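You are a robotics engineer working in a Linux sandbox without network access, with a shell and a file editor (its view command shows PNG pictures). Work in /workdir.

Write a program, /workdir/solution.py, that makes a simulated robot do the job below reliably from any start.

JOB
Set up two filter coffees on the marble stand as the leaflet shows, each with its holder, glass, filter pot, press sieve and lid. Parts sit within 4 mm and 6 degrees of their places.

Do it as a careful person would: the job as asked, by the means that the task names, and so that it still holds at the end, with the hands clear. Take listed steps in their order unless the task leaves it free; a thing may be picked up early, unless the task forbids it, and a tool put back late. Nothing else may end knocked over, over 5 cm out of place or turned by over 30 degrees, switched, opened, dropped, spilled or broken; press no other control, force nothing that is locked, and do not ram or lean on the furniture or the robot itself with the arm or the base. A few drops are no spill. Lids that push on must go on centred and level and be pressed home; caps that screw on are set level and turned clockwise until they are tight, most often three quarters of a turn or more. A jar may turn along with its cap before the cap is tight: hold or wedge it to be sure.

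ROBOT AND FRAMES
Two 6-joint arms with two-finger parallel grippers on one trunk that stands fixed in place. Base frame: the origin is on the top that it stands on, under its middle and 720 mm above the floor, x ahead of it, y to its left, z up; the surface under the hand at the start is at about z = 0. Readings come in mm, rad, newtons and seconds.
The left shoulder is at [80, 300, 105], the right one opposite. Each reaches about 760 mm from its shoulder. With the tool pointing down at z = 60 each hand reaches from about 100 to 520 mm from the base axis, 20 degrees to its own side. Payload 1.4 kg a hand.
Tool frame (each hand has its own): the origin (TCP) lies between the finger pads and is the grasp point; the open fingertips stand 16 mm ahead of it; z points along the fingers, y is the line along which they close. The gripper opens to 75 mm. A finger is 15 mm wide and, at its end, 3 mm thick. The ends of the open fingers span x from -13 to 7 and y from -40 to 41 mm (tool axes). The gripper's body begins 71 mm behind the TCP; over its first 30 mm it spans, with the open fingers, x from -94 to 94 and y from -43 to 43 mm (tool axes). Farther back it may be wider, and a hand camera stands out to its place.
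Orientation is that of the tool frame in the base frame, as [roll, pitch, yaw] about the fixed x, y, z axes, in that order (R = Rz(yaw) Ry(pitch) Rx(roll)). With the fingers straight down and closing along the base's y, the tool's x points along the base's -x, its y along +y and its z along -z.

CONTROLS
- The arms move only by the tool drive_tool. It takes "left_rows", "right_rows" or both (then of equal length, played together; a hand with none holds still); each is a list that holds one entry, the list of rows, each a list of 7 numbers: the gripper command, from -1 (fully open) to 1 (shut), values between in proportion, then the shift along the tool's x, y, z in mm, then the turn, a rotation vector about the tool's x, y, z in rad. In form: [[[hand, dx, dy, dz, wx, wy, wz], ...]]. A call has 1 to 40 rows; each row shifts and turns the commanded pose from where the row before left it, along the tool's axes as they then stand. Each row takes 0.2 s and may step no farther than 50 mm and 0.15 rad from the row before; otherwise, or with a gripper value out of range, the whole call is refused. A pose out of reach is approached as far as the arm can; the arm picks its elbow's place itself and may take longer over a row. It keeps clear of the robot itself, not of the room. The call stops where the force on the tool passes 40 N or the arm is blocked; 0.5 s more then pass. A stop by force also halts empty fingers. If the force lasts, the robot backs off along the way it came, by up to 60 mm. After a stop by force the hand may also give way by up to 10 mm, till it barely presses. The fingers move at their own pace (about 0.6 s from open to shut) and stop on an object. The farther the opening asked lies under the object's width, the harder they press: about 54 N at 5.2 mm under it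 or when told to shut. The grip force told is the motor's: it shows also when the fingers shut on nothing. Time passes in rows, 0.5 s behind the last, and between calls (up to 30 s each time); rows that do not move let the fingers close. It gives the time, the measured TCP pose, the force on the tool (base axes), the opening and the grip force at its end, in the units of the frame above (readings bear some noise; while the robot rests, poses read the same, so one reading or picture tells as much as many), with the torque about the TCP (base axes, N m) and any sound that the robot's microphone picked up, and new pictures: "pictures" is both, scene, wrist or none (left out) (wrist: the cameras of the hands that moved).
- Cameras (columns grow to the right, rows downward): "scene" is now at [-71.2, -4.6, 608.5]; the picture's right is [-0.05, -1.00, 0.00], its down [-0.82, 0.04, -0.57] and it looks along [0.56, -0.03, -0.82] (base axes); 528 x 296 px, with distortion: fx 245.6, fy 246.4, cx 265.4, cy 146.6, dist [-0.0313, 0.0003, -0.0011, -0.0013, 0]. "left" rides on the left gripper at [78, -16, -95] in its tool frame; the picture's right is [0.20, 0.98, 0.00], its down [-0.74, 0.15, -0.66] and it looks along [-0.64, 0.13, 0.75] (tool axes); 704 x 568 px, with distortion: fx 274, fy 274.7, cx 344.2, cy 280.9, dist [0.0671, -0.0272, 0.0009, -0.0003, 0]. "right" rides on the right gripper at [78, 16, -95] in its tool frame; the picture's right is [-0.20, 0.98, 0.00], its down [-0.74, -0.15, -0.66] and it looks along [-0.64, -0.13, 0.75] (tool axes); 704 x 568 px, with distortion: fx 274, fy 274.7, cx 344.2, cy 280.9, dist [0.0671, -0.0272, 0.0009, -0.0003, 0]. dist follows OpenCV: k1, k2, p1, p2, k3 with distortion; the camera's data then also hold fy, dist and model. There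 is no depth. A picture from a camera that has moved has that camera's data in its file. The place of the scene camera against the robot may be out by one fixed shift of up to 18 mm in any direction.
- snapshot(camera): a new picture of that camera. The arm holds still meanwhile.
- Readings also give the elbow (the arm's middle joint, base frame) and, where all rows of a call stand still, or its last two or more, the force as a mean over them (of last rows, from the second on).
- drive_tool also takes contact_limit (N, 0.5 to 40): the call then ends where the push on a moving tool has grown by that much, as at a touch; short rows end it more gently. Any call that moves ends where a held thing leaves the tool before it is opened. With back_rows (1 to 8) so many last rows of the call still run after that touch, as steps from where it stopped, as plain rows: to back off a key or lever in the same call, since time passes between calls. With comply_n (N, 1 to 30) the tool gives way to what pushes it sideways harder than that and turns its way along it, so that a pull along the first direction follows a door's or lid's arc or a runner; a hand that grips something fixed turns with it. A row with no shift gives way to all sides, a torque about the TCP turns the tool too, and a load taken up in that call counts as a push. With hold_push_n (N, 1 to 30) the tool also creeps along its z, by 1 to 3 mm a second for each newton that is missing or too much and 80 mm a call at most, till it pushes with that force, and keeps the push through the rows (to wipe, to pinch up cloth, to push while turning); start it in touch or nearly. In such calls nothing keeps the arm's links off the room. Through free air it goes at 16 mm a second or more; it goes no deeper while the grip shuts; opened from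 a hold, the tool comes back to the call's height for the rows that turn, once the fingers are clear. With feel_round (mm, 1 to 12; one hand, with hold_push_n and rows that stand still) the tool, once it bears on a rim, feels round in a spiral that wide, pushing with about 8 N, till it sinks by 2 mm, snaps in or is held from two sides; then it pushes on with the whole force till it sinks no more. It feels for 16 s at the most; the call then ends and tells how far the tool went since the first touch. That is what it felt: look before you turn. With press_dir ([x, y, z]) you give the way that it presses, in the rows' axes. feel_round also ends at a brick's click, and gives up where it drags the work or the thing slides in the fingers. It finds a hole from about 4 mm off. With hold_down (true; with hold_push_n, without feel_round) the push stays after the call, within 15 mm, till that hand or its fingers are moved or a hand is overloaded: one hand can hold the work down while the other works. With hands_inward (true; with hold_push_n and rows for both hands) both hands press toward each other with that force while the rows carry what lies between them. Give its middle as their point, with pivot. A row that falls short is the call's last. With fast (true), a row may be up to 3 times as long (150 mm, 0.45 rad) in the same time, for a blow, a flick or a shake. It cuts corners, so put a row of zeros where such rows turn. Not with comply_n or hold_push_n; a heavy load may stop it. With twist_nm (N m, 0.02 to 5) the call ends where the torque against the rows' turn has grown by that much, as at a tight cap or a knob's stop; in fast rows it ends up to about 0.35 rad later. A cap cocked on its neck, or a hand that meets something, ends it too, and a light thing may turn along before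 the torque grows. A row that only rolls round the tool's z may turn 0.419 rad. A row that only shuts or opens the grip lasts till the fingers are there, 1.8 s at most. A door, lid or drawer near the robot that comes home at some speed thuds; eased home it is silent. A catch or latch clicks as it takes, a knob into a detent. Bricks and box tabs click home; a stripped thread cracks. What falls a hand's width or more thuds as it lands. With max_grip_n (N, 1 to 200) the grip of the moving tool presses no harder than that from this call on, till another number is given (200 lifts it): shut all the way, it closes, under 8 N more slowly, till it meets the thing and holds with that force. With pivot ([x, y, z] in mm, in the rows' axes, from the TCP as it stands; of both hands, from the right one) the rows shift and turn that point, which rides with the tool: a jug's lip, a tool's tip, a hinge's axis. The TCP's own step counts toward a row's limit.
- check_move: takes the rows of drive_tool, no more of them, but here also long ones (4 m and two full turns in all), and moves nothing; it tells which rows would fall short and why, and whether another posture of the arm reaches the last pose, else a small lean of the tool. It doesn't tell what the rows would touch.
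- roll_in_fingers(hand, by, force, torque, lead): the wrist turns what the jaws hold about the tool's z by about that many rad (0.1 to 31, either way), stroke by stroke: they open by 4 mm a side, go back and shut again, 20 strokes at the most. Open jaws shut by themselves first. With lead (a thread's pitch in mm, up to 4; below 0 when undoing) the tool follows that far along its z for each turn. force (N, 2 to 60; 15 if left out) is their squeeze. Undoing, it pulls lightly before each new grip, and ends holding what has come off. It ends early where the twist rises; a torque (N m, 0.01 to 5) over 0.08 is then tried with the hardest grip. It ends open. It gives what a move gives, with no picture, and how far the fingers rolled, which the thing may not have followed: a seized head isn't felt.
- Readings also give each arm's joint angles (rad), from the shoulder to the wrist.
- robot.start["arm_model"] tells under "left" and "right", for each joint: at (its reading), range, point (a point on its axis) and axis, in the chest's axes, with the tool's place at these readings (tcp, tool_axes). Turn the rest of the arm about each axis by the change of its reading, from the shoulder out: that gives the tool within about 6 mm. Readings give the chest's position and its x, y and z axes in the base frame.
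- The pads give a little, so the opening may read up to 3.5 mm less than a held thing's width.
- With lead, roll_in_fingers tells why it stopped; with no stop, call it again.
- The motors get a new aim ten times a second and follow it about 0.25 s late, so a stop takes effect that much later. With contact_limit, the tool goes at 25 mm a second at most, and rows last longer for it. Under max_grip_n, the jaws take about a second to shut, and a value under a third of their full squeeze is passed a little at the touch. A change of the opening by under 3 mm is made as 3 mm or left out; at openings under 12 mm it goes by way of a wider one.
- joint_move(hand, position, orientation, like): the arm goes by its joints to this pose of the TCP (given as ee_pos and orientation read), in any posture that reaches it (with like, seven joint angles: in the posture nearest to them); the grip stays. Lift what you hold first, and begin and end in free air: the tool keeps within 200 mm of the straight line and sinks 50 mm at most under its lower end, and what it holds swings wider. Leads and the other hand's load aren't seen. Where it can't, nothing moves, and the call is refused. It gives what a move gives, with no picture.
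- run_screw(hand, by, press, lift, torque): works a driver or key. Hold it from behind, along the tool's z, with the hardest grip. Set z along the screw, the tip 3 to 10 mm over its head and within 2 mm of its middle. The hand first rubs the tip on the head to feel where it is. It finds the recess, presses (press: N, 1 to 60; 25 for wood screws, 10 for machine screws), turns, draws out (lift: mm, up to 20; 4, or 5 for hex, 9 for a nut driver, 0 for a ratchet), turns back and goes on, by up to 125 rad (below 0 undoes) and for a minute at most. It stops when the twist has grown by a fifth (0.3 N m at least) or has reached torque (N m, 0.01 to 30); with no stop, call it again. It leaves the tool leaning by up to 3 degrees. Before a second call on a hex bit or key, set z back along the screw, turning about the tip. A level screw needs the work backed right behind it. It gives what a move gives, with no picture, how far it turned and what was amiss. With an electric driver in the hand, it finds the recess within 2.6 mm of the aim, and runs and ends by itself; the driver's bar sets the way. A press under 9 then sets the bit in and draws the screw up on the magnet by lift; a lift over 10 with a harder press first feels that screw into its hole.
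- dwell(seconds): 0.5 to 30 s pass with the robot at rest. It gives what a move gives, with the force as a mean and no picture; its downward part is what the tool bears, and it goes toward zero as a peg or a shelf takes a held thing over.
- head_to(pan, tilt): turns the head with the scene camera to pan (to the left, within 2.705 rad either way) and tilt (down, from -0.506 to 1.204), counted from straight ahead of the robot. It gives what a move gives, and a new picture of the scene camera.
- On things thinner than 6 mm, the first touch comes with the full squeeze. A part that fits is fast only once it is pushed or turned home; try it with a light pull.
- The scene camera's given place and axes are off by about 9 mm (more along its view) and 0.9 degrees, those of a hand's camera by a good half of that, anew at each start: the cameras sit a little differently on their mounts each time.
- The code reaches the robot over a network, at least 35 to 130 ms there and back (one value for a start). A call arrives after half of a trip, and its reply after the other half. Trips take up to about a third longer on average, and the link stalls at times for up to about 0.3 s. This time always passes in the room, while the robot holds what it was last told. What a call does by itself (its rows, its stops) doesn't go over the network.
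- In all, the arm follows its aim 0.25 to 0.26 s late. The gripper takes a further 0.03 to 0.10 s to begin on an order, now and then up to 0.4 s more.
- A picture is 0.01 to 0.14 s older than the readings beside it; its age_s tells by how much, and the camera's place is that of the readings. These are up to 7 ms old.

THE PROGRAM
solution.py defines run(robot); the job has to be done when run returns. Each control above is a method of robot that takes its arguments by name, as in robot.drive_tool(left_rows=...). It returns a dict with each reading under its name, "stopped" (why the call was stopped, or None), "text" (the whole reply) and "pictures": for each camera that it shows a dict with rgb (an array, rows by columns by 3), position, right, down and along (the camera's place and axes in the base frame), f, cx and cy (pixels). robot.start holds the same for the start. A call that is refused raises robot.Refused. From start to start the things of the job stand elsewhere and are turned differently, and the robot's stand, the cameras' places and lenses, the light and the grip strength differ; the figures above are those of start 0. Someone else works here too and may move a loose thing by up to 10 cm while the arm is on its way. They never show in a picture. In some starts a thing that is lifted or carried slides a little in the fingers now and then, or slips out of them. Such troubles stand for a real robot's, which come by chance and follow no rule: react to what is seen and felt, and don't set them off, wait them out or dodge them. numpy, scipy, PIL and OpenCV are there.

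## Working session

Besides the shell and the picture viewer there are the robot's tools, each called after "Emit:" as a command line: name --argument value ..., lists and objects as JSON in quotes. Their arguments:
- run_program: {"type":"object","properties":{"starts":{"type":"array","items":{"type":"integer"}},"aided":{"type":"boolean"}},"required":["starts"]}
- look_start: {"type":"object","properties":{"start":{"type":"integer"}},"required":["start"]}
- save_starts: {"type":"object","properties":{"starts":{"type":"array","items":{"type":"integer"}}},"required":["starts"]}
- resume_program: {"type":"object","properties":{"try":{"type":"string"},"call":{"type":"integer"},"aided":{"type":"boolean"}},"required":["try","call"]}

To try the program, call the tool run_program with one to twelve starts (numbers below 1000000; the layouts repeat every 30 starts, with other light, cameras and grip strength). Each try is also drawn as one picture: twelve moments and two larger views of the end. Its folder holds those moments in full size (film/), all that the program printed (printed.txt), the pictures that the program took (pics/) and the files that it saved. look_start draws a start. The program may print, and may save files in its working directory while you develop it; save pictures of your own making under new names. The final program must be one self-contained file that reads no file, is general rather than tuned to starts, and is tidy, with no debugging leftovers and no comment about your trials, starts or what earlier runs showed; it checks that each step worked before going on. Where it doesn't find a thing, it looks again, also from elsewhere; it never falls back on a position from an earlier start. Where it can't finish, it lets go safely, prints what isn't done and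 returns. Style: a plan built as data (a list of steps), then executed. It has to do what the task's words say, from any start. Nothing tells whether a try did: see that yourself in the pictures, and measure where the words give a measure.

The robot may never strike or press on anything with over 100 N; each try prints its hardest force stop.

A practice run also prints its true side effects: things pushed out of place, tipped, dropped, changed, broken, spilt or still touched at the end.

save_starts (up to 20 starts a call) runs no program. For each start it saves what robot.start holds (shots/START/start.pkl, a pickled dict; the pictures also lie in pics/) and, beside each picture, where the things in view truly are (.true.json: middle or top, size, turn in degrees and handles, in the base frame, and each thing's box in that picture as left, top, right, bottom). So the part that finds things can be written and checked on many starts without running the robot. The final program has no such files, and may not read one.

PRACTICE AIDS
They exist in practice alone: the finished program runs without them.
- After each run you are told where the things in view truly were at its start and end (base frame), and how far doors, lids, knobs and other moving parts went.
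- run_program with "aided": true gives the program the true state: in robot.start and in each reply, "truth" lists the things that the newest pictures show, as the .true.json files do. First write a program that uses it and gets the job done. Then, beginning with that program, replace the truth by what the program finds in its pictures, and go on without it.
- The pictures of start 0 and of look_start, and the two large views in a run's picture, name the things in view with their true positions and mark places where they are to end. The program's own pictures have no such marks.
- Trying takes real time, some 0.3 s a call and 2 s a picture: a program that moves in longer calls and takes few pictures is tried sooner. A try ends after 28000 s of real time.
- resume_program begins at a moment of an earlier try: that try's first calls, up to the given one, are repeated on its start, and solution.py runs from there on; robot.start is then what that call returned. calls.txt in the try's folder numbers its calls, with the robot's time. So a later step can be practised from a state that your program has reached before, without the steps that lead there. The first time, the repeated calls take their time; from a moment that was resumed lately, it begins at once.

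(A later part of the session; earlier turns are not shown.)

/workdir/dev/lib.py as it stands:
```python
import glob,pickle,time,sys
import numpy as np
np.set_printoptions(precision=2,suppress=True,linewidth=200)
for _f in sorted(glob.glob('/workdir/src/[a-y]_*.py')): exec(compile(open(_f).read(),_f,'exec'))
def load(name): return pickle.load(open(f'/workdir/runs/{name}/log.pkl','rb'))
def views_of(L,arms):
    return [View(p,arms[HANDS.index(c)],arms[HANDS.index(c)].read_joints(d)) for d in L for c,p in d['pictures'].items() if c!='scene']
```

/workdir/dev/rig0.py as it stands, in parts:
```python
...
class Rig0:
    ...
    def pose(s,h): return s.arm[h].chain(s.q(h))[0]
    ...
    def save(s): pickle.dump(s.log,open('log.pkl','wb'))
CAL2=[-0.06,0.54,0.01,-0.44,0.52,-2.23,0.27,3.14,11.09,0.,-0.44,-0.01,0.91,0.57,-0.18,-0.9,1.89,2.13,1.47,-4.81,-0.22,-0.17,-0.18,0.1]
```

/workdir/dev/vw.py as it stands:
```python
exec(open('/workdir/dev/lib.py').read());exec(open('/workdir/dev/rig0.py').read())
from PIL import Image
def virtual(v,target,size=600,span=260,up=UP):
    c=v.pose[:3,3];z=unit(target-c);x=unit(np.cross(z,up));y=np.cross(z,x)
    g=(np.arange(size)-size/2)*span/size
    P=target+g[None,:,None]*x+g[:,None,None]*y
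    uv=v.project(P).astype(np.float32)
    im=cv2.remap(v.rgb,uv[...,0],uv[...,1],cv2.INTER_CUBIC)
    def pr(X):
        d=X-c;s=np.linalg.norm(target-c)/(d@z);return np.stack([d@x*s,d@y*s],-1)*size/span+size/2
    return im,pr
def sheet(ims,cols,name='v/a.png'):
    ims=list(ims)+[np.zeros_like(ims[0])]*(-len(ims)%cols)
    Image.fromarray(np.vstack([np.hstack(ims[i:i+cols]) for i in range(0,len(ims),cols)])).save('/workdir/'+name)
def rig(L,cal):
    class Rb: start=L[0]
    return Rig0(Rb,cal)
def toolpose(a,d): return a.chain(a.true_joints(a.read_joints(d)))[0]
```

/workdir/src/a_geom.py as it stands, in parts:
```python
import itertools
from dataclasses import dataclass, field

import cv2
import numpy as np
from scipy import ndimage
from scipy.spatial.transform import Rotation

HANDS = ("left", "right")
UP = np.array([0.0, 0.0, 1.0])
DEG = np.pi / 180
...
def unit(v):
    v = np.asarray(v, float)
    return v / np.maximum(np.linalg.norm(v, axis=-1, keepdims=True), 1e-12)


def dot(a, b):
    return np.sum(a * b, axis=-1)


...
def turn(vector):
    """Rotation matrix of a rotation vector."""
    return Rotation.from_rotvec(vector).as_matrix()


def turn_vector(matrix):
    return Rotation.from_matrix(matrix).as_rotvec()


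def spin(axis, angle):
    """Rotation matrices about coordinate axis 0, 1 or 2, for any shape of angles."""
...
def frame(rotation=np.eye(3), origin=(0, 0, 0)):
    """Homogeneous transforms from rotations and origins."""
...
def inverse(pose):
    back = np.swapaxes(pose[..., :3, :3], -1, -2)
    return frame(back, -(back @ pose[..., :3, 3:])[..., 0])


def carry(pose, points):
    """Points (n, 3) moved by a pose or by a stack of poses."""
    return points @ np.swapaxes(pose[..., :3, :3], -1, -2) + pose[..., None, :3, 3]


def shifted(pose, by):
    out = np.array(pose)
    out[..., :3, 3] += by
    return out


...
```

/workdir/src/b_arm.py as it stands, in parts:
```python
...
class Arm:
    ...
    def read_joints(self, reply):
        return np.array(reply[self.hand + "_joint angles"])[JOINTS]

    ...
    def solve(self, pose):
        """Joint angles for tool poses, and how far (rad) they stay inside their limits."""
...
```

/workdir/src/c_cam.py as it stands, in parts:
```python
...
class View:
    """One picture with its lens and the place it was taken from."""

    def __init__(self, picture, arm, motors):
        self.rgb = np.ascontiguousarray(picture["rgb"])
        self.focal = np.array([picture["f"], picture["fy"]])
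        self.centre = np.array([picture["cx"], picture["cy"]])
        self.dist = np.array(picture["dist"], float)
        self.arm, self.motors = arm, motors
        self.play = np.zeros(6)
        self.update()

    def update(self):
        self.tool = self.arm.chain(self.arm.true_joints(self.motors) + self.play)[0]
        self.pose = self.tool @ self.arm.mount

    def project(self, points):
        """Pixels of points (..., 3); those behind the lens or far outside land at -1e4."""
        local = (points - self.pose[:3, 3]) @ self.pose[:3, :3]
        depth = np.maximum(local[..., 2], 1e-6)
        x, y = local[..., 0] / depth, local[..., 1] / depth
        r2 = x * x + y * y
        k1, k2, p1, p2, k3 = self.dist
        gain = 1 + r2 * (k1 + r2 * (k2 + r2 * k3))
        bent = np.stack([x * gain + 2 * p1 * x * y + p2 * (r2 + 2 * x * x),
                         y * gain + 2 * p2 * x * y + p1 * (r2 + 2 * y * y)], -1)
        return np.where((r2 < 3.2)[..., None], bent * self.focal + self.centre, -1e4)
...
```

View /workdir/v/a.png

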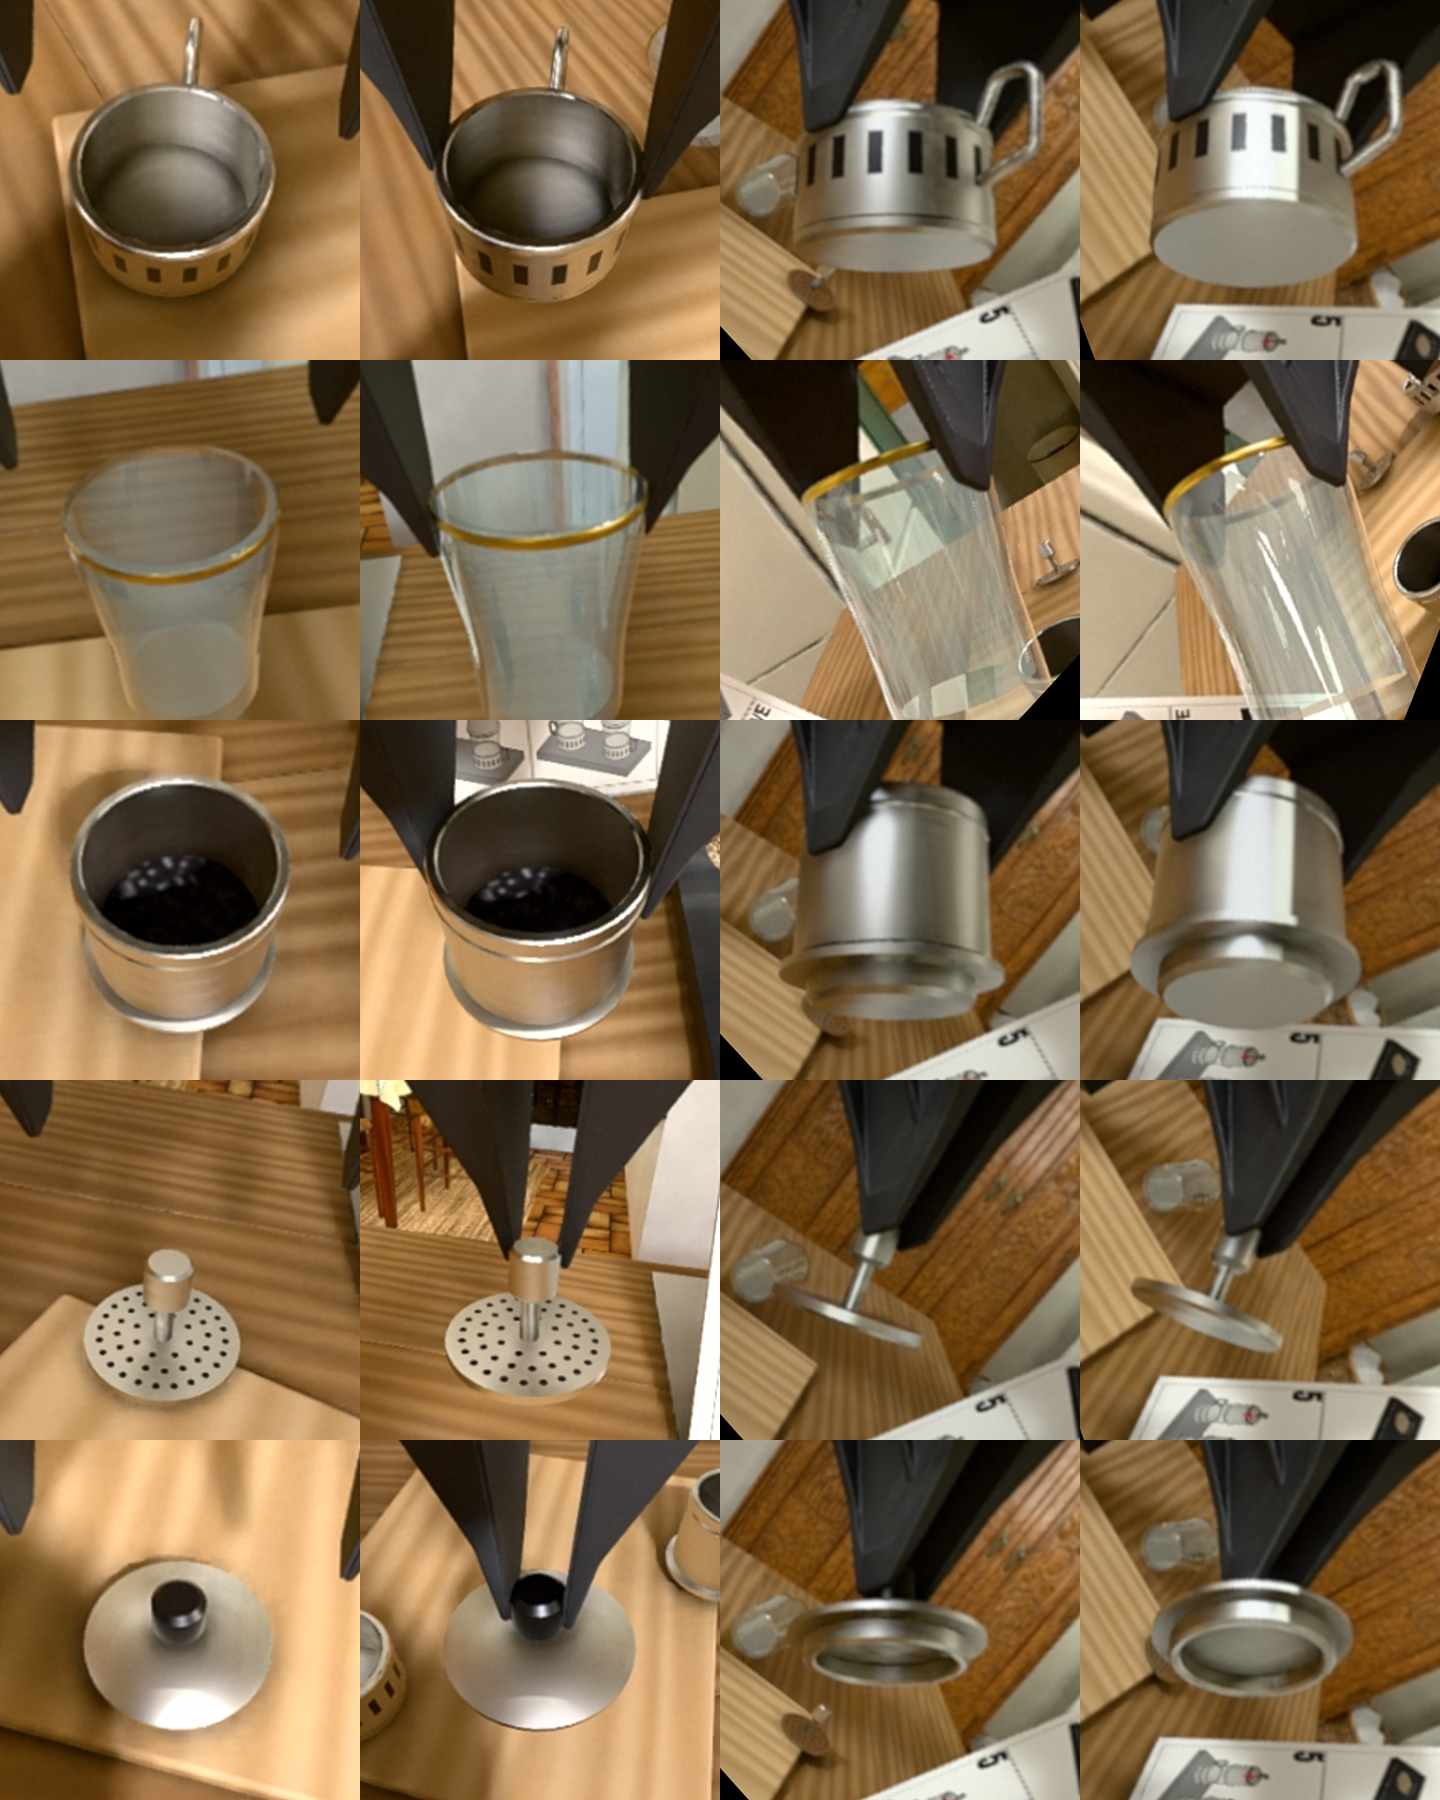

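```bash
cd /workdir && cat > dev/t4.py <<'EOF'
exec(open('/workdir/dev/vw.py').read())
L=load('007_start2');D=rig(L,CAL2)
# side views mapped on the plane through the part's axis, with a mm grid
true={'holder':(215-10*np.cos(52*DEG),366-10*np.sin(52*DEG),10),'pot':(289,152,10),'sieve':(442,304,10),'lid':(182,257,10),'glass':(417,-292,10)}
ims=[]
for n in ('holder','pot','lid','sieve'):
    h='right' if n=='glass' else 'left'
    d=[d for d in L[1:] if d['tag']==n+' shut'][0];G=inverse(toolpose(D.arm[h],d))@frame(origin=true[n]);print(n,G[:3,3])
    d=[d for d in L[1:] if d['tag']==n+' shown'][0]
    (c,p),=d['pictures'].items();v=View(p,D.arm[c],D.arm[c].read_joints(d));X=toolpose(D.arm[h],d)@G
    e=carry(inverse(X),v.pose[None,:3,3])[0];print(e)
    side=unit(np.cross(UP,e));s=8
    a=(np.arange(100*s)-50*s)/s;z=(70*s-np.arange(80*s))/s
    uv=v.project(carry(X,(a[None,:,None]*side+z[:,None,None]*UP).reshape(-1,3))).reshape(len(z),len(a),2).astype(np.float32)
    im=cv2.remap(v.rgb,uv[...,0],uv[...,1],cv2.INTER_LANCZOS4)
    for x in range(-50,50,5):
        for y in range(-10,70,5): cv2.circle(im,((x+50)*s,(70-y)*s),2 if x%10==0 and y%10==0 else 1,(255,0,0) if x==0 or y==0 else (0,255,255),-1)
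    ims.append(im)
sheet(ims,2)
EOF
python3 dev/t4.py
```

```text
holder [ 0.69 -0.59 41.7 ]
[170.8    4.79 -42.9 ]
pot [-0.15 -0.22 49.33]
[  60.42 -162.65  -37.08]
lid [-0.36 -0.38 34.11]
[  83.56 -150.76  -53.19]
sieve [14.53 -2.08 31.37]
[ 134.67 -131.55   -0.04]
```

View /workdir/v/a.png

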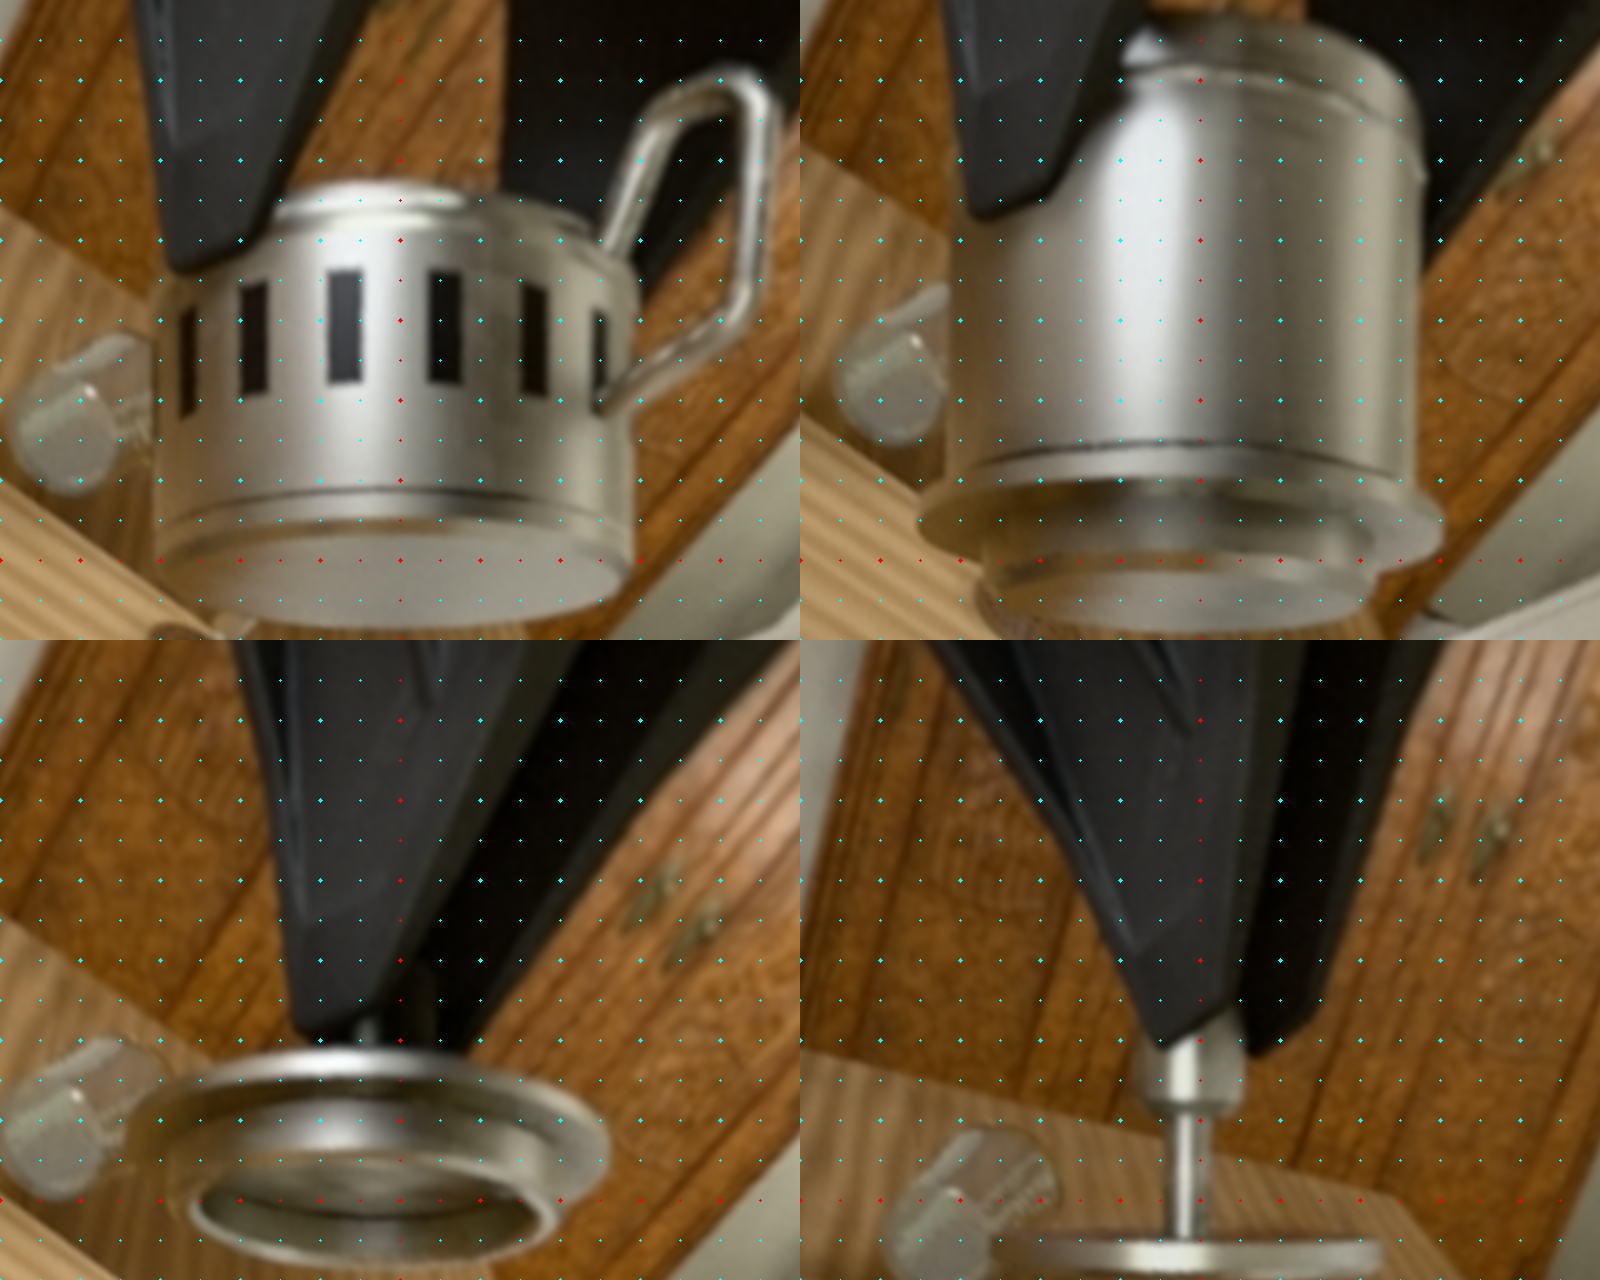

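```bash
cd /workdir && cat >> dev/rig0.py <<'EOF'
CAL7=[0.65,-0.28,-0.76,-0.59,-1.35,5.65,1.19,-0.5,-7.73,0.22,-0.05,-0.07,-0.53,-0.09,-0.97,1.44,1.62,-0.11,0.24,3.01,0.38,0.17,-0.4,-0.04]
EOF
cat > dev/t5.py <<'EOF'
exec(open('/workdir/dev/vw.py').read())
ims=[]
for name,cal in (('005_start2',CAL2),('005_start7',CAL7)):
  L=load(name);D=rig(L,cal)
  for h in HANDS:
    a=D.arm[h];V=[View(d['pictures'][h],a,a.read_joints(d)) for d in L if h in d['pictures']]
    v=V[0];v.rgb=np.mean([255*(w.rgb/255.)**0.6 for w in V],0).astype(np.uint8);v.pose=a.mount
    for y in (37.5*a.side,):
        s=6;x=(np.arange(70*s)-50*s)/s;z=(np.arange(100*s)-70*s)/s
        uv=v.project(x[None,:,None]*[1,0,0]+z[:,None,None]*UP+[0,y,0]).astype(np.float32)
        im=cv2.remap(v.rgb,uv[...,0],uv[...,1],cv2.INTER_LANCZOS4)
        im=np.clip((im.astype(float)-50)*2,0,255).astype(np.uint8)
        for X in range(-50,20,5):
            for Z in range(-70,30,5): cv2.circle(im,((X+50)*s,(Z+70)*s),2 if X%10==0 and Z%10==0 else 1,(255,0,0) if X==0 or Z==0 else (0,255,255),-1)
        ims.append(im)
    if name=='005_start2' and h=='left': Image.fromarray(np.clip((v.rgb.astype(float)-50)*2,0,255).astype(np.uint8)[180:520,60:620]).resize((1120,680),Image.LANCZOS).save('v/b.png')
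sheet(ims,4)
EOF
python3 dev/t5.py
```

```text
(no output)
```

View /workdir/v/a.png

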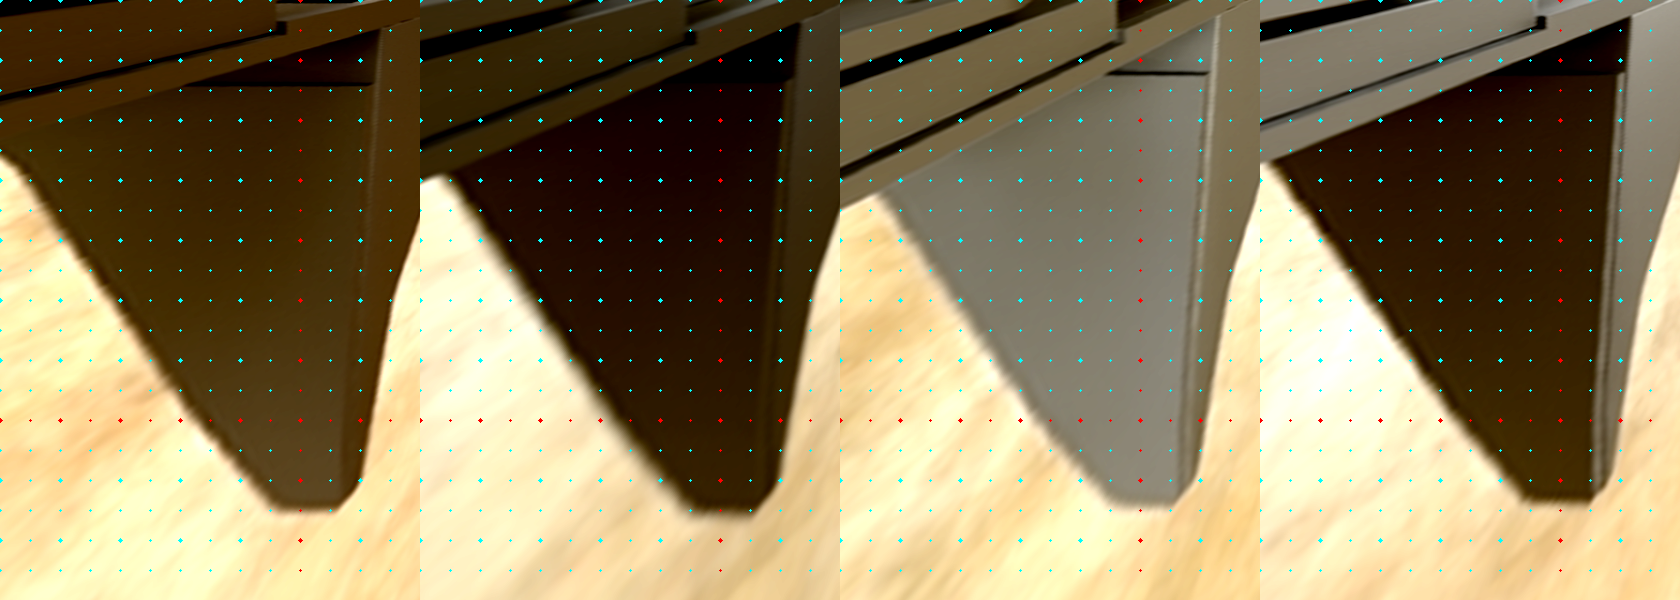

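```bash
cd /workdir && cat > dev/t6.py <<'EOF'
exec(open('/workdir/dev/vw.py').read())
L=load('007_start2');D=rig(L,CAL2);a=D.arm['left']
X=frame(spin(2,-13*DEG),[329,0,0]);ims=[]
for d in [d for d in L[1:] if d['tag']=='stand'][0::3][:2]+[d for d in L[1:] if d['tag']=='stand'][1::3][:2]:
    v=View(d['pictures']['left'],a,a.read_joints(d));print(carry(inverse(X),v.pose[None,:3,3]))
    s=3.2;x=(np.arange(800)-400)/s;y=(220-np.arange(440))/s
    uv=v.project(carry(X,(x[None,:,None]*[1,0,0]+y[:,None,None]*[0,1,0]+[0,0,17]).reshape(-1,3))).reshape(440,800,2).astype(np.float32)
    im=(255*(cv2.remap(v.rgb,uv[...,0],uv[...,1],cv2.INTER_LANCZOS4)/255.)**0.6).astype(np.uint8)
    for i in range(-120,121,10):
        for j in range(-60,61,10): cv2.circle(im,(int(round(400+i*s)),int(round(220-j*s))),1,(255,0,0) if i%50==0 or j==0 else (0,255,255),-1)
    ims.append(im)
sheet(ims,2)
EOF
python3 dev/t6.py
```

```text
[[-135.57   31.93  174.21]]
[[-29.83  57.5  172.99]]
[[-182.24   66.71  119.19]]
[[-75.3   89.8  117.35]]
```

View /workdir/v/a.png

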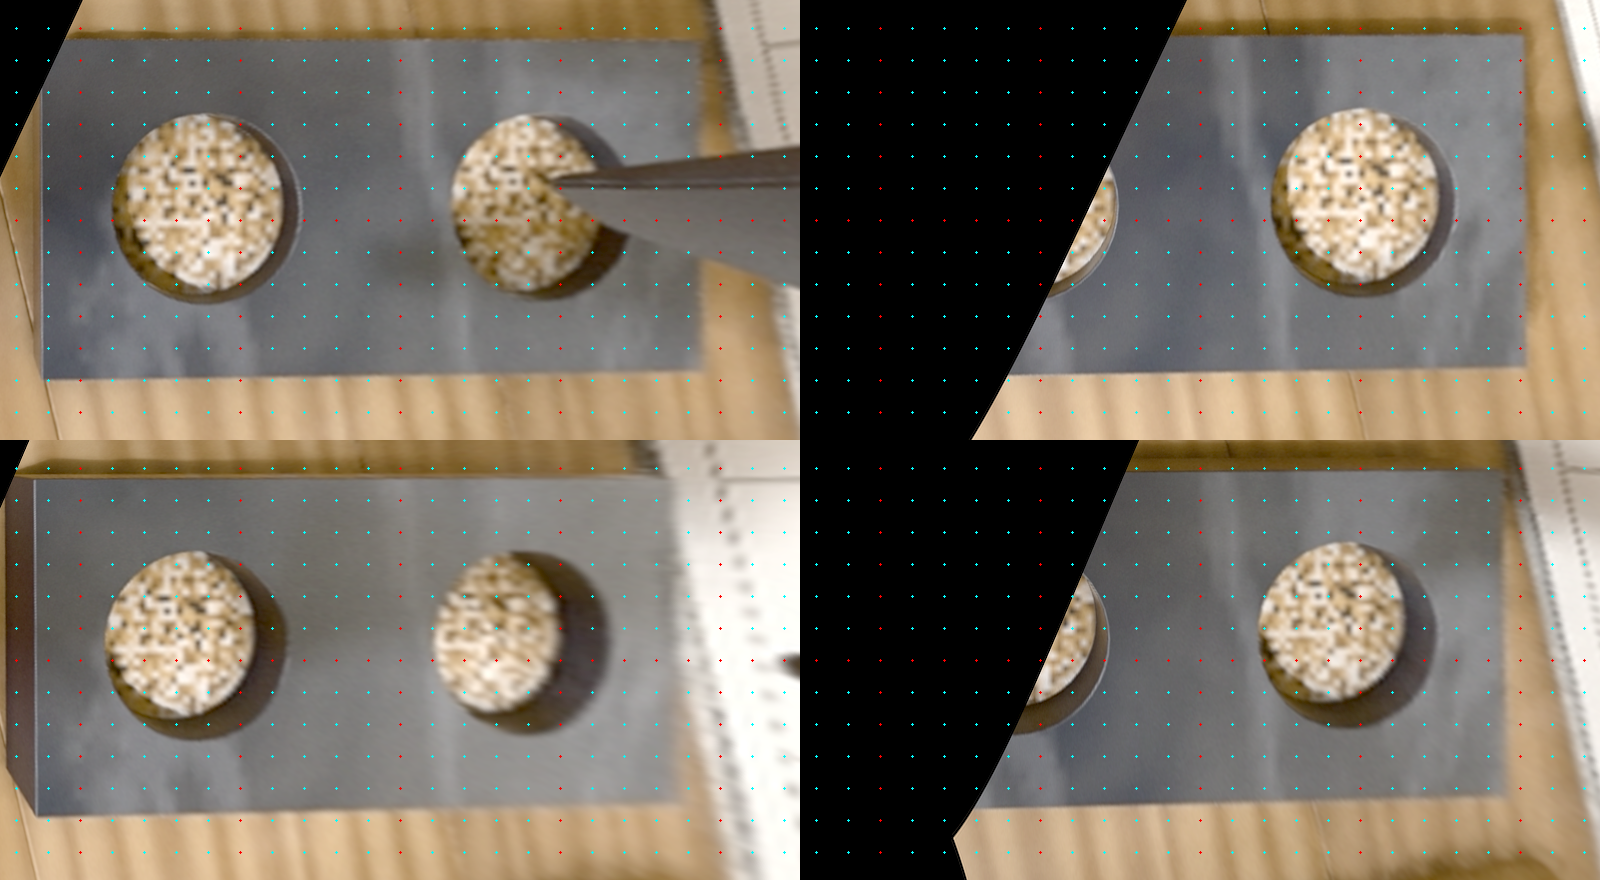

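```bash
cd /workdir && cat > src/d_shapes.py <<'EOF'
# ---------------------------------------------------------------- shapes (mm, origin under the middle)

def spaced(a, b, pitch):
    """Points along a segment, with its direction at each."""
    a, b = np.asarray(a, float), np.asarray(b, float)
    count = max(2, int(round(np.linalg.norm(b - a) / pitch)))
    share = (np.arange(count)[:, None] + 0.5) / count
    return a + share * (b - a), np.tile(unit(b - a), (count, 1))


def circle(radius, height, pitch):
    """Points round a level circle, with its direction at each."""
    angle = np.linspace(0, 2 * np.pi, max(10, int(2 * np.pi * radius / pitch)), endpoint=False)
    out = np.column_stack([np.cos(angle), np.sin(angle), 0 * angle])
    return radius * out + height * UP, np.cross(UP, out)


def stack_edges(pieces):
    """Joins (points, directions, weight) pieces; the last array numbers the pieces."""
    sizes = [len(piece[0]) for piece in pieces]
    return (np.vstack([piece[0] for piece in pieces]), np.vstack([piece[1] for piece in pieces]),
            np.repeat([piece[2] for piece in pieces], sizes), np.repeat(np.arange(len(pieces)), sizes))


def behind_hull(faces, eye, points):
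    """Which points a convex body, given by its face planes, hides from the eye."""
    start = points @ faces[:, :3].T + faces[:, 3]
    rate = (eye - points) @ faces[:, :3].T
    cut = -start / np.where(np.abs(rate) < 1e-9, 1e-9, rate)
    return np.where(rate < 0, cut, 0).max(1).clip(0) < np.where(rate >= 0, cut, 1).min(1).clip(max=1)


@dataclass(frozen=True)
class Round:
    """A turned part. All outlines are (radius, height) pairs."""
    name: str
    solid: tuple            # its section, from the axis below to the axis above
    rings: tuple            # (radius, height, weight) of the circles that show as edges
    walls: tuple            # (lower end, upper end, weight) of the walls whose outline shows
    wire: tuple = ()        # the handle's middle line, in the x-z plane
    clear: bool = False

    @property
    def radius(self):
        return max(r for r, _ in self.solid)

    @property
    def height(self):
        return max(z for _, z in self.solid)

    def edges(self, eye, pitch):
        pieces = [(*circle(r, z, pitch), weight) for r, z, weight in self.rings]
        away, bearing = np.hypot(eye[0], eye[1]), np.arctan2(eye[1], eye[0])
        for (r0, z0), (r1, z1), weight in self.walls:
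            graze = (r0 + (r1 - r0) / (z1 - z0) * (eye[2] - z0)) / max(away, 1e-6)
            for sign in (-1, 1):
                out = spin(2, bearing + sign * np.arccos(np.clip(graze, -1, 1)))[:, 0]
                pieces.append((*spaced(r0 * out + z0 * UP, r1 * out + z1 * UP, pitch), weight * (abs(graze) < 0.95)))
        for (x0, z0), (x1, z1) in zip(self.wire, self.wire[1:]):
            points, along = spaced((x0, 0, z0), (x1, 0, z1), pitch)
            side = WIRE_RADIUS * unit(np.cross(along, eye - points))
            pieces += [(points + side, along, 1.0), (points - side, along, 1.0)]
        return stack_edges(pieces)

    def hides(self, eye, points):
        if self.clear:
            return np.zeros(len(points), bool)
        section = np.array(self.solid, float)
        r0, z0 = section[:-1].T
        rise = np.diff(section[:, 1])
        rise = np.where(np.abs(rise) < 0.02, 0.02, rise)
        flare = np.diff(section[:, 0]) / rise
        way = unit(eye - points)
        here = r0 + flare * (points[:, 2:] - z0)
        growth = flare * way[:, 2:]
        a = dot(way[:, :2], way[:, :2])[:, None] - growth ** 2
        b = dot(way[:, :2], points[:, :2])[:, None] - here * growth
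        c = dot(points[:, :2], points[:, :2])[:, None] - here ** 2
        root = np.sqrt(np.maximum(b * b - a * c, 0))
        hidden = np.zeros(len(points), bool)
        for sign in (-1, 1):
            reach = (sign * root - b) / np.where(np.abs(a) < 1e-9, 1e-9, a)
            share = (points[:, 2:] + reach * way[:, 2:] - z0) / rise
            hidden |= ((root > 0) & (reach > 0) & (share > 0) & (share < 1)).any(1)
        return hidden


@dataclass(frozen=True)
class Slab:
    """A flat box, perhaps with round sockets in its top."""
    name: str
    size: tuple
    sockets: tuple = ()

    def corners(self, height):
        return np.array([[-1, -1, 0], [1, -1, 0], [1, 1, 0], [-1, 1, 0]]) * self.size / 2 + height * UP

    def edges(self, eye, pitch):
        pieces = []
        for height in (0, self.size[2]):
            corners = self.corners(height)
            pieces += [(*spaced(a, b, 1.5 * pitch), 1.0) for a, b in zip(corners, np.roll(corners, -1, 0))]
        for x in self.sockets:
            for height in (self.size[2], SOCKET_FLOOR):
                points, along = circle(SOCKET_RADIUS, height, pitch)
                exit_point = points + (eye - points) * ((self.size[2] - height) / (eye[2] - height))
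                seen = np.hypot(exit_point[:, 0] + x * (self.size[2] - height) / (height - eye[2]),
                                exit_point[:, 1]) < SOCKET_RADIUS + 0.01
                pieces.append((points[seen] + (x, 0, 0), along[seen], 1.0))
        return stack_edges(pieces)

    def hides(self, eye, points):
        half = np.array(self.size) / 2
        faces = np.column_stack([np.vstack([np.eye(3), -np.eye(3)]), -np.r_[half[:2], 2 * half[2], half[:2], 0]])
        hidden = behind_hull(faces, eye, points)
        top = points + (eye - points) * ((self.size[2] - points[:, 2:]) / (eye[2] - points[:, 2:]))
        for x in self.sockets:
            hidden &= np.hypot(top[:, 0] - x, top[:, 1]) > SOCKET_RADIUS
        return hidden


WIRE_RADIUS = 1.9
SOCKET_RADIUS, SOCKET_FLOOR, SOCKET_PITCH = 31.0, 10.0, 110.0
STAND = Slab("stand", (220, 110, 17), (-SOCKET_PITCH / 2, SOCKET_PITCH / 2))
BOARD = Slab("board", (280, 240, 10))
HOLDER = Round("holder",
               solid=((0, 0), (29, 0), (29, 38), (26.8, 38), (26.8, 4), (0, 4)),
               rings=((29.4, 37.5, 1), (26.6, 38, 1), (29.2, 1, 0.7), (26.6, 4.2, 0.3)),
               walls=(((29.3, 2), (29.3, 36), 0.7),),
               wire=((30, 15), (47, 26), (47.5, 44), (43, 46.3), (36, 43), (30, 35)))
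GLASS = Round("glass",
              solid=((0, 0), (23.5, 0), (29, 80), (26.5, 80), (21.5, 8), (0, 8)),
              rings=((29, 79.5, 1), (29, 77, 1), (23.5, 0.5, 0.5), (21.5, 8, 0.5)),
              walls=(((23.5, 2), (28.8, 76), 1),), clear=True)
POT = Round("pot",
            solid=((0, 0), (24, 0), (24, 8), (32.2, 8), (32.2, 10), (28.4, 10), (28.4, 58), (26, 58), (26, 24), (0, 24)),
            rings=((29, 57.5, 1), (25.8, 58, 1), (32.5, 9, 1), (28.7, 10.3, 0.5), (24.3, 0.5, 0.5)),
            walls=(((28.7, 12), (28.7, 55), 0.7),))
SIEVE = Round("sieve",
              solid=((0, 0), (24.2, 0), (24.2, 3.8), (2.4, 3.8), (2.4, 20), (6.2, 20), (6.2, 33.8), (0, 33.8)),
              rings=((24.5, 4, 1), (24.5, 0.3, 0.6), (6.4, 33.5, 1), (6.5, 20.5, 1)),
              walls=(((6.5, 21), (6.5, 33), 1), ((2.7, 5), (2.7, 20), 0.7)))
LID = Round("lid",
            solid=((0, 7), (21.5, 7), (21.5, 0), (24, 0), (24, 7.5), (29.7, 7.5), (29.7, 9), (7.2, 16), (7.2, 31.7), (0, 31.7)),
            rings=((30, 9, 1), (7.5, 31, 1), (7.5, 17, 1), (24.3, 0.5, 0.5)),
            walls=(((7.5, 18), (7.5, 30), 1),))
PARTS = (HOLDER, GLASS, POT, SIEVE, LID)

FINGER = np.array([[-5, 0, 15], [6, 0, 15], [-5, 3, 15], [6, 3, 15], [-57, 0, -57], [12.5, 0, -57],
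                   [-25, 8, -15], [9, 8, -15]])
FINGER_ROOT = np.array([[-25, 0, -15], [9, 0, -15], [-25, 8, -15], [9, 8, -15], [-57, 0, -57], [13, 0, -57],
                        [-57, 22, -57], [13, 22, -57], [-95, 0, -85], [13, 0, -70], [-95, 22, -85], [13, 22, -70]])
PALM = np.array(list(itertools.product((-94, 10), (-50, 50), (-200, -69))))


def gripper_bodies(opening):
    """Corner points of the convex pieces of the gripper, in the tool frame."""
    return [(body + (0, opening / 2, 0)) * (1, side, 1) for side in (-1, 1) for body in (FINGER, FINGER_ROOT)] + [PALM]


EOF
cat > src/e_fit.py <<'EOF'
# ---------------------------------------------------------------- fitting shapes to pictures

@dataclass(eq=False)
class Thing:
    shape: object
    pose: np.ndarray
    score: float = 0.0

    @property
    def middle(self):
        return self.pose[:3, 3] + self.pose[:3, 2] * self.shape.height / 2

    @property
    def tilt(self):
        return np.arccos(np.clip(self.pose[2, 2], -1, 1))


def sample(image, pixels):
    """Bilinear values of an image at pixels of shape (n, m, 2)."""
    pixels = pixels.astype(np.float32)
    return cv2.remap(image, pixels[..., 0], pixels[..., 1], cv2.INTER_LINEAR)


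def behind_gripper(view, points):
    eye = view.arm.mount[:3, 3]
    local = carry(inverse(view.tool), points)
    return np.any([behind_hull(faces, eye, local) for faces in view.gripper], 0)


def in_picture(view, pixels, margin=4):
    return np.all((pixels > margin) & (pixels < np.array(view.rgb.shape[1::-1]) - margin), -1)


def visible_edges(view, shape, pose, pitch, others=()):
    """The edge points of a shape that a view can show: points, directions, weights, piece numbers."""
    eye = view.pose[:3, 3]
    local_eye = carry(inverse(pose), eye[None])[0]
    points, along, weight, piece = shape.edges(local_eye, pitch)
    keep = (weight > 0) & ~shape.hides(local_eye, points + 0.8 * unit(local_eye - points))
    world = carry(pose, points)
    keep &= in_picture(view, view.project(world)) & ~behind_gripper(view, world)
    for other in others:
        back = inverse(other.pose)
        keep &= ~other.shape.hides(carry(back, eye[None])[0], carry(back, world + 0.8 * unit(eye - world)))
    return points[keep], along[keep], weight[keep], piece[keep]


def edge_strength(view, pixels, normals):
    """0 to 1: how clearly the picture changes across a normal, and not along the edge."""
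    xx, xy, yy = np.moveaxis(sample(view.tensor, pixels), -1, 0)
    nx, ny = normals[..., 0], normals[..., 1]
    across = np.maximum(xx * nx * nx + 2 * xy * nx * ny + yy * ny * ny, 0)
    contrast = np.maximum(np.sqrt(across) - 1.5 * np.sqrt(np.maximum(xx + yy - across, 0)), 0)
    return contrast


def edge_normals(view, world, along):
    pixels = view.project(world)
    step = unit(view.project(world + 0.1 * along) - pixels)
    return pixels, np.stack([-step[..., 1], step[..., 0]], -1)


def saturate(contrast):
    return contrast ** 2 / (contrast ** 2 + 0.04 ** 2)


def edge_terms(view, pose, edges, window):
    """Normal equations for a shift and a turn of the shape about its origin, with its score.

    The last two values are the summed evidence and the summed weight of the edge points."""
    points, along, weight, _ = edges
    world = carry(pose, points)
    pixels, normals = edge_normals(view, world, along @ pose[:3, :3].T)
    offsets = np.linspace(-2.5, 2.5, 21) * window
    contrast = edge_strength(view, pixels[:, None] + offsets[:, None] * normals[:, None], normals[:, None])
    pull = (contrast / (contrast.max(1, keepdims=True) + 0.03)) ** 2 * np.exp(-0.5 * (offsets / window) ** 2)
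    miss = pull @ offsets / (pull.sum(1) + 1e-9)
    trust = weight * pull.max(1) / (0.3 + window) ** 2
    gain = np.column_stack([dot(view.project(world + 0.1 * axis) - pixels, normals) * 10 for axis in np.eye(3)])
    slope = np.hstack([gain, np.cross(world - pose[:3, 3], gain)])
    evidence = saturate(contrast[:, np.abs(offsets) <= 0.8].max(1))
    return slope.T @ (slope * trust[:, None]), slope.T @ (trust * miss), weight @ evidence, weight.sum()


def nudged(pose, step):
    return frame(turn(step[3:]) @ pose[:3, :3], pose[:3, 3] + step[:3])


def refine(thing, views, windows=(3, 2, 1.3, 1), stiffness=None, others=(), pitch=2.5):
    """The thing moved until its edges lie on the pictures' edges.

    stiffness (6 values) ties shifts and turns in the base axes to the pose it came with."""
    pose = thing.pose
    tie = np.diag([1e-3] * 3 + [3.0] * 3 if stiffness is None else stiffness)
    evidence = total = 0
    for window in windows:
        seen = [(view, visible_edges(view, thing.shape, pose, pitch, others)) for view in views]
        seen = [(view, edges) for view, edges in seen if len(edges[0]) > 8]
        if not seen:
            return Thing(thing.shape, pose)
        for _ in range(4):
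            normal, pull, evidence, total = (sum(t) for t in zip(*(edge_terms(v, pose, e, window) for v, e in seen)))
            strain = np.r_[pose[:3, 3] - thing.pose[:3, 3], turn_vector(pose[:3, :3] @ thing.pose[:3, :3].T)]
            pose = nudged(pose, 1.4 * np.linalg.solve(normal + tie, pull - tie @ strain))
    return Thing(thing.shape, pose, evidence / (total + 5))


EOF
python3 - <<'EOF'
s=open('/workdir/src/c_cam.py').read()
s=s.replace("def __init__(self, picture, arm, motors):","def __init__(self, picture, arm, motors, opening=75.0):")
s=s.replace("""        self.play = np.zeros(6)
        self.update()
""","""        self.play = np.zeros(6)
        self.gripper = [ConvexHull(body).equations - (0, 0, 0, 1.2) for body in gripper_bodies(opening)]
        self.update()

    @cached_property
    def tones(self):
        \"\"\"Log brightness, warmth (red over blue) and greenness.\"\"\"
        red, green, blue = cv2.split(np.log(self.rgb.astype(np.float32) + 15))
        return cv2.merge([0.3 * red + 0.5 * green + 0.2 * blue, red - blue, green - (red + blue) / 2])

    @cached_property
    def tensor(self):
        \"\"\"The products xx, xy, yy of the colour gradient.\"\"\"
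        tones = cv2.GaussianBlur(self.tones, (0, 0), 0.6)
        dx, dy = (cv2.Scharr(tones, cv2.CV_32F, i, 1 - i) / 32 for i in (1, 0))
        return cv2.merge([(dx * dx).sum(2), (dx * dy).sum(2), (dy * dy).sum(2)])
""")
open('/workdir/src/c_cam.py','w').write(s)
s=open('/workdir/src/a_geom.py').read()
s=s.replace("from dataclasses import dataclass, field\n","from dataclasses import dataclass, field\nfrom functools import cached_property\n").replace("from scipy.spatial.transform","from scipy.spatial import ConvexHull\nfrom scipy.spatial.transform")
open('/workdir/src/a_geom.py','w').write(s)
s=open('/workdir/dev/lib.py').read()
s=s.replace("arms[HANDS.index(c)].read_joints(d))","arms[HANDS.index(c)].read_joints(d),d[c+'_grip_width'])")
open('/workdir/dev/lib.py','w').write(s)
EOF
cat >> dev/vw.py <<'EOF'
NAMES={'glass holder':HOLDER,'coffee glass':GLASS,'filter pot':POT,'press sieve':SIEVE,'filter lid':LID,'marble stand':STAND}
def true_thing(o):
    sh=NAMES.get(o['name'],BOARD if 'board' in o['name'] else None)
    if sh is None: return None
    c=np.array(o['centre']);R=spin(2,(o['yaw']+90*(sh is BOARD))*DEG)
    if isinstance(sh,Slab): return Thing(sh,frame(R,[c[0],c[1],0]))
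    return Thing(sh,frame(R,c-R@[10*(sh is HOLDER),0,o['size'][2]/2]))
def overlay(v,th,others=(),size=400,span=110,extra=(),up=UP):
    mid=carry(th.pose,np.array([[0,0,getattr(th.shape,'height',10)/2]]))[0]
    im,pr=virtual(v,mid,size,span,up)
    for t in (th,*extra):
        P=visible_edges(v,t.shape,t.pose,2.5,[o for o in others if o is not t])[0]
        for u in pr(carry(t.pose,P)): cv2.circle(im,tuple(np.round(u*4).astype(int)),4,(255,0,60) if t is th else (0,255,0),-1,cv2.LINE_AA,2)
    return im
EOF
cat > dev/t7.py <<'EOF'
exec(open('/workdir/dev/vw.py').read())
L=load('007_start2');D=rig(L,CAL2);ims=[]
T=[true_thing(o) for o in L[0]['truth'] if true_thing(o)]
for n,sh,xy in (('holder',HOLDER,(215,366)),('glass',GLASS,(417,-292)),('pot',POT,(289,152)),('sieve',SIEVE,(442,304)),('lid',LID,(182,257))):
    th=min([t for t in T if t.shape is sh],key=lambda t:np.linalg.norm(t.pose[:2,3]-xy))
    h='right' if n=='glass' else 'left';a=D.arm[h]
    V=[View(d['pictures'][h],a,a.read_joints(d),d[h+'_grip_width']) for d in L[1:] if d['tag'] in (n+' above',n+' near',n+' at')]
    best=None
    for dz in (0,-4,-8):
        f=refine(Thing(sh,shifted(th.pose,[0,0,dz])),V,(4,3,2,1.3,1),[1e-3]*3+[1e5,1e5,3])
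        if best is None or f.score>best.score: best=f
    print(n,best.score,best.pose[:3,3]-th.pose[:3,3],best.pose[:3,2])
    ims+=[overlay(v,best,size=500,span=100) for v in V[1:]]
sheet(ims,4)
EOF
python3 dev/t7.py
```

```text
holder 0.8237827348851643 [-3.01  1.68 -5.9 ] [ 0. -0.  1.]
glass 0.6814803886789615 [ 2.92  1.59 -9.18] [0. 0. 1.]
pot 0.8756189525293533 [-1.93  1.56 -6.16] [0.01 0.   1.  ]
sieve 0.6890520988064699 [ -0.13   3.86 -10.22] [ 0. -0.  1.]
lid 0.8272948454636792 [-2.52  2.39 -3.6 ] [-0. -0.  1.]
```

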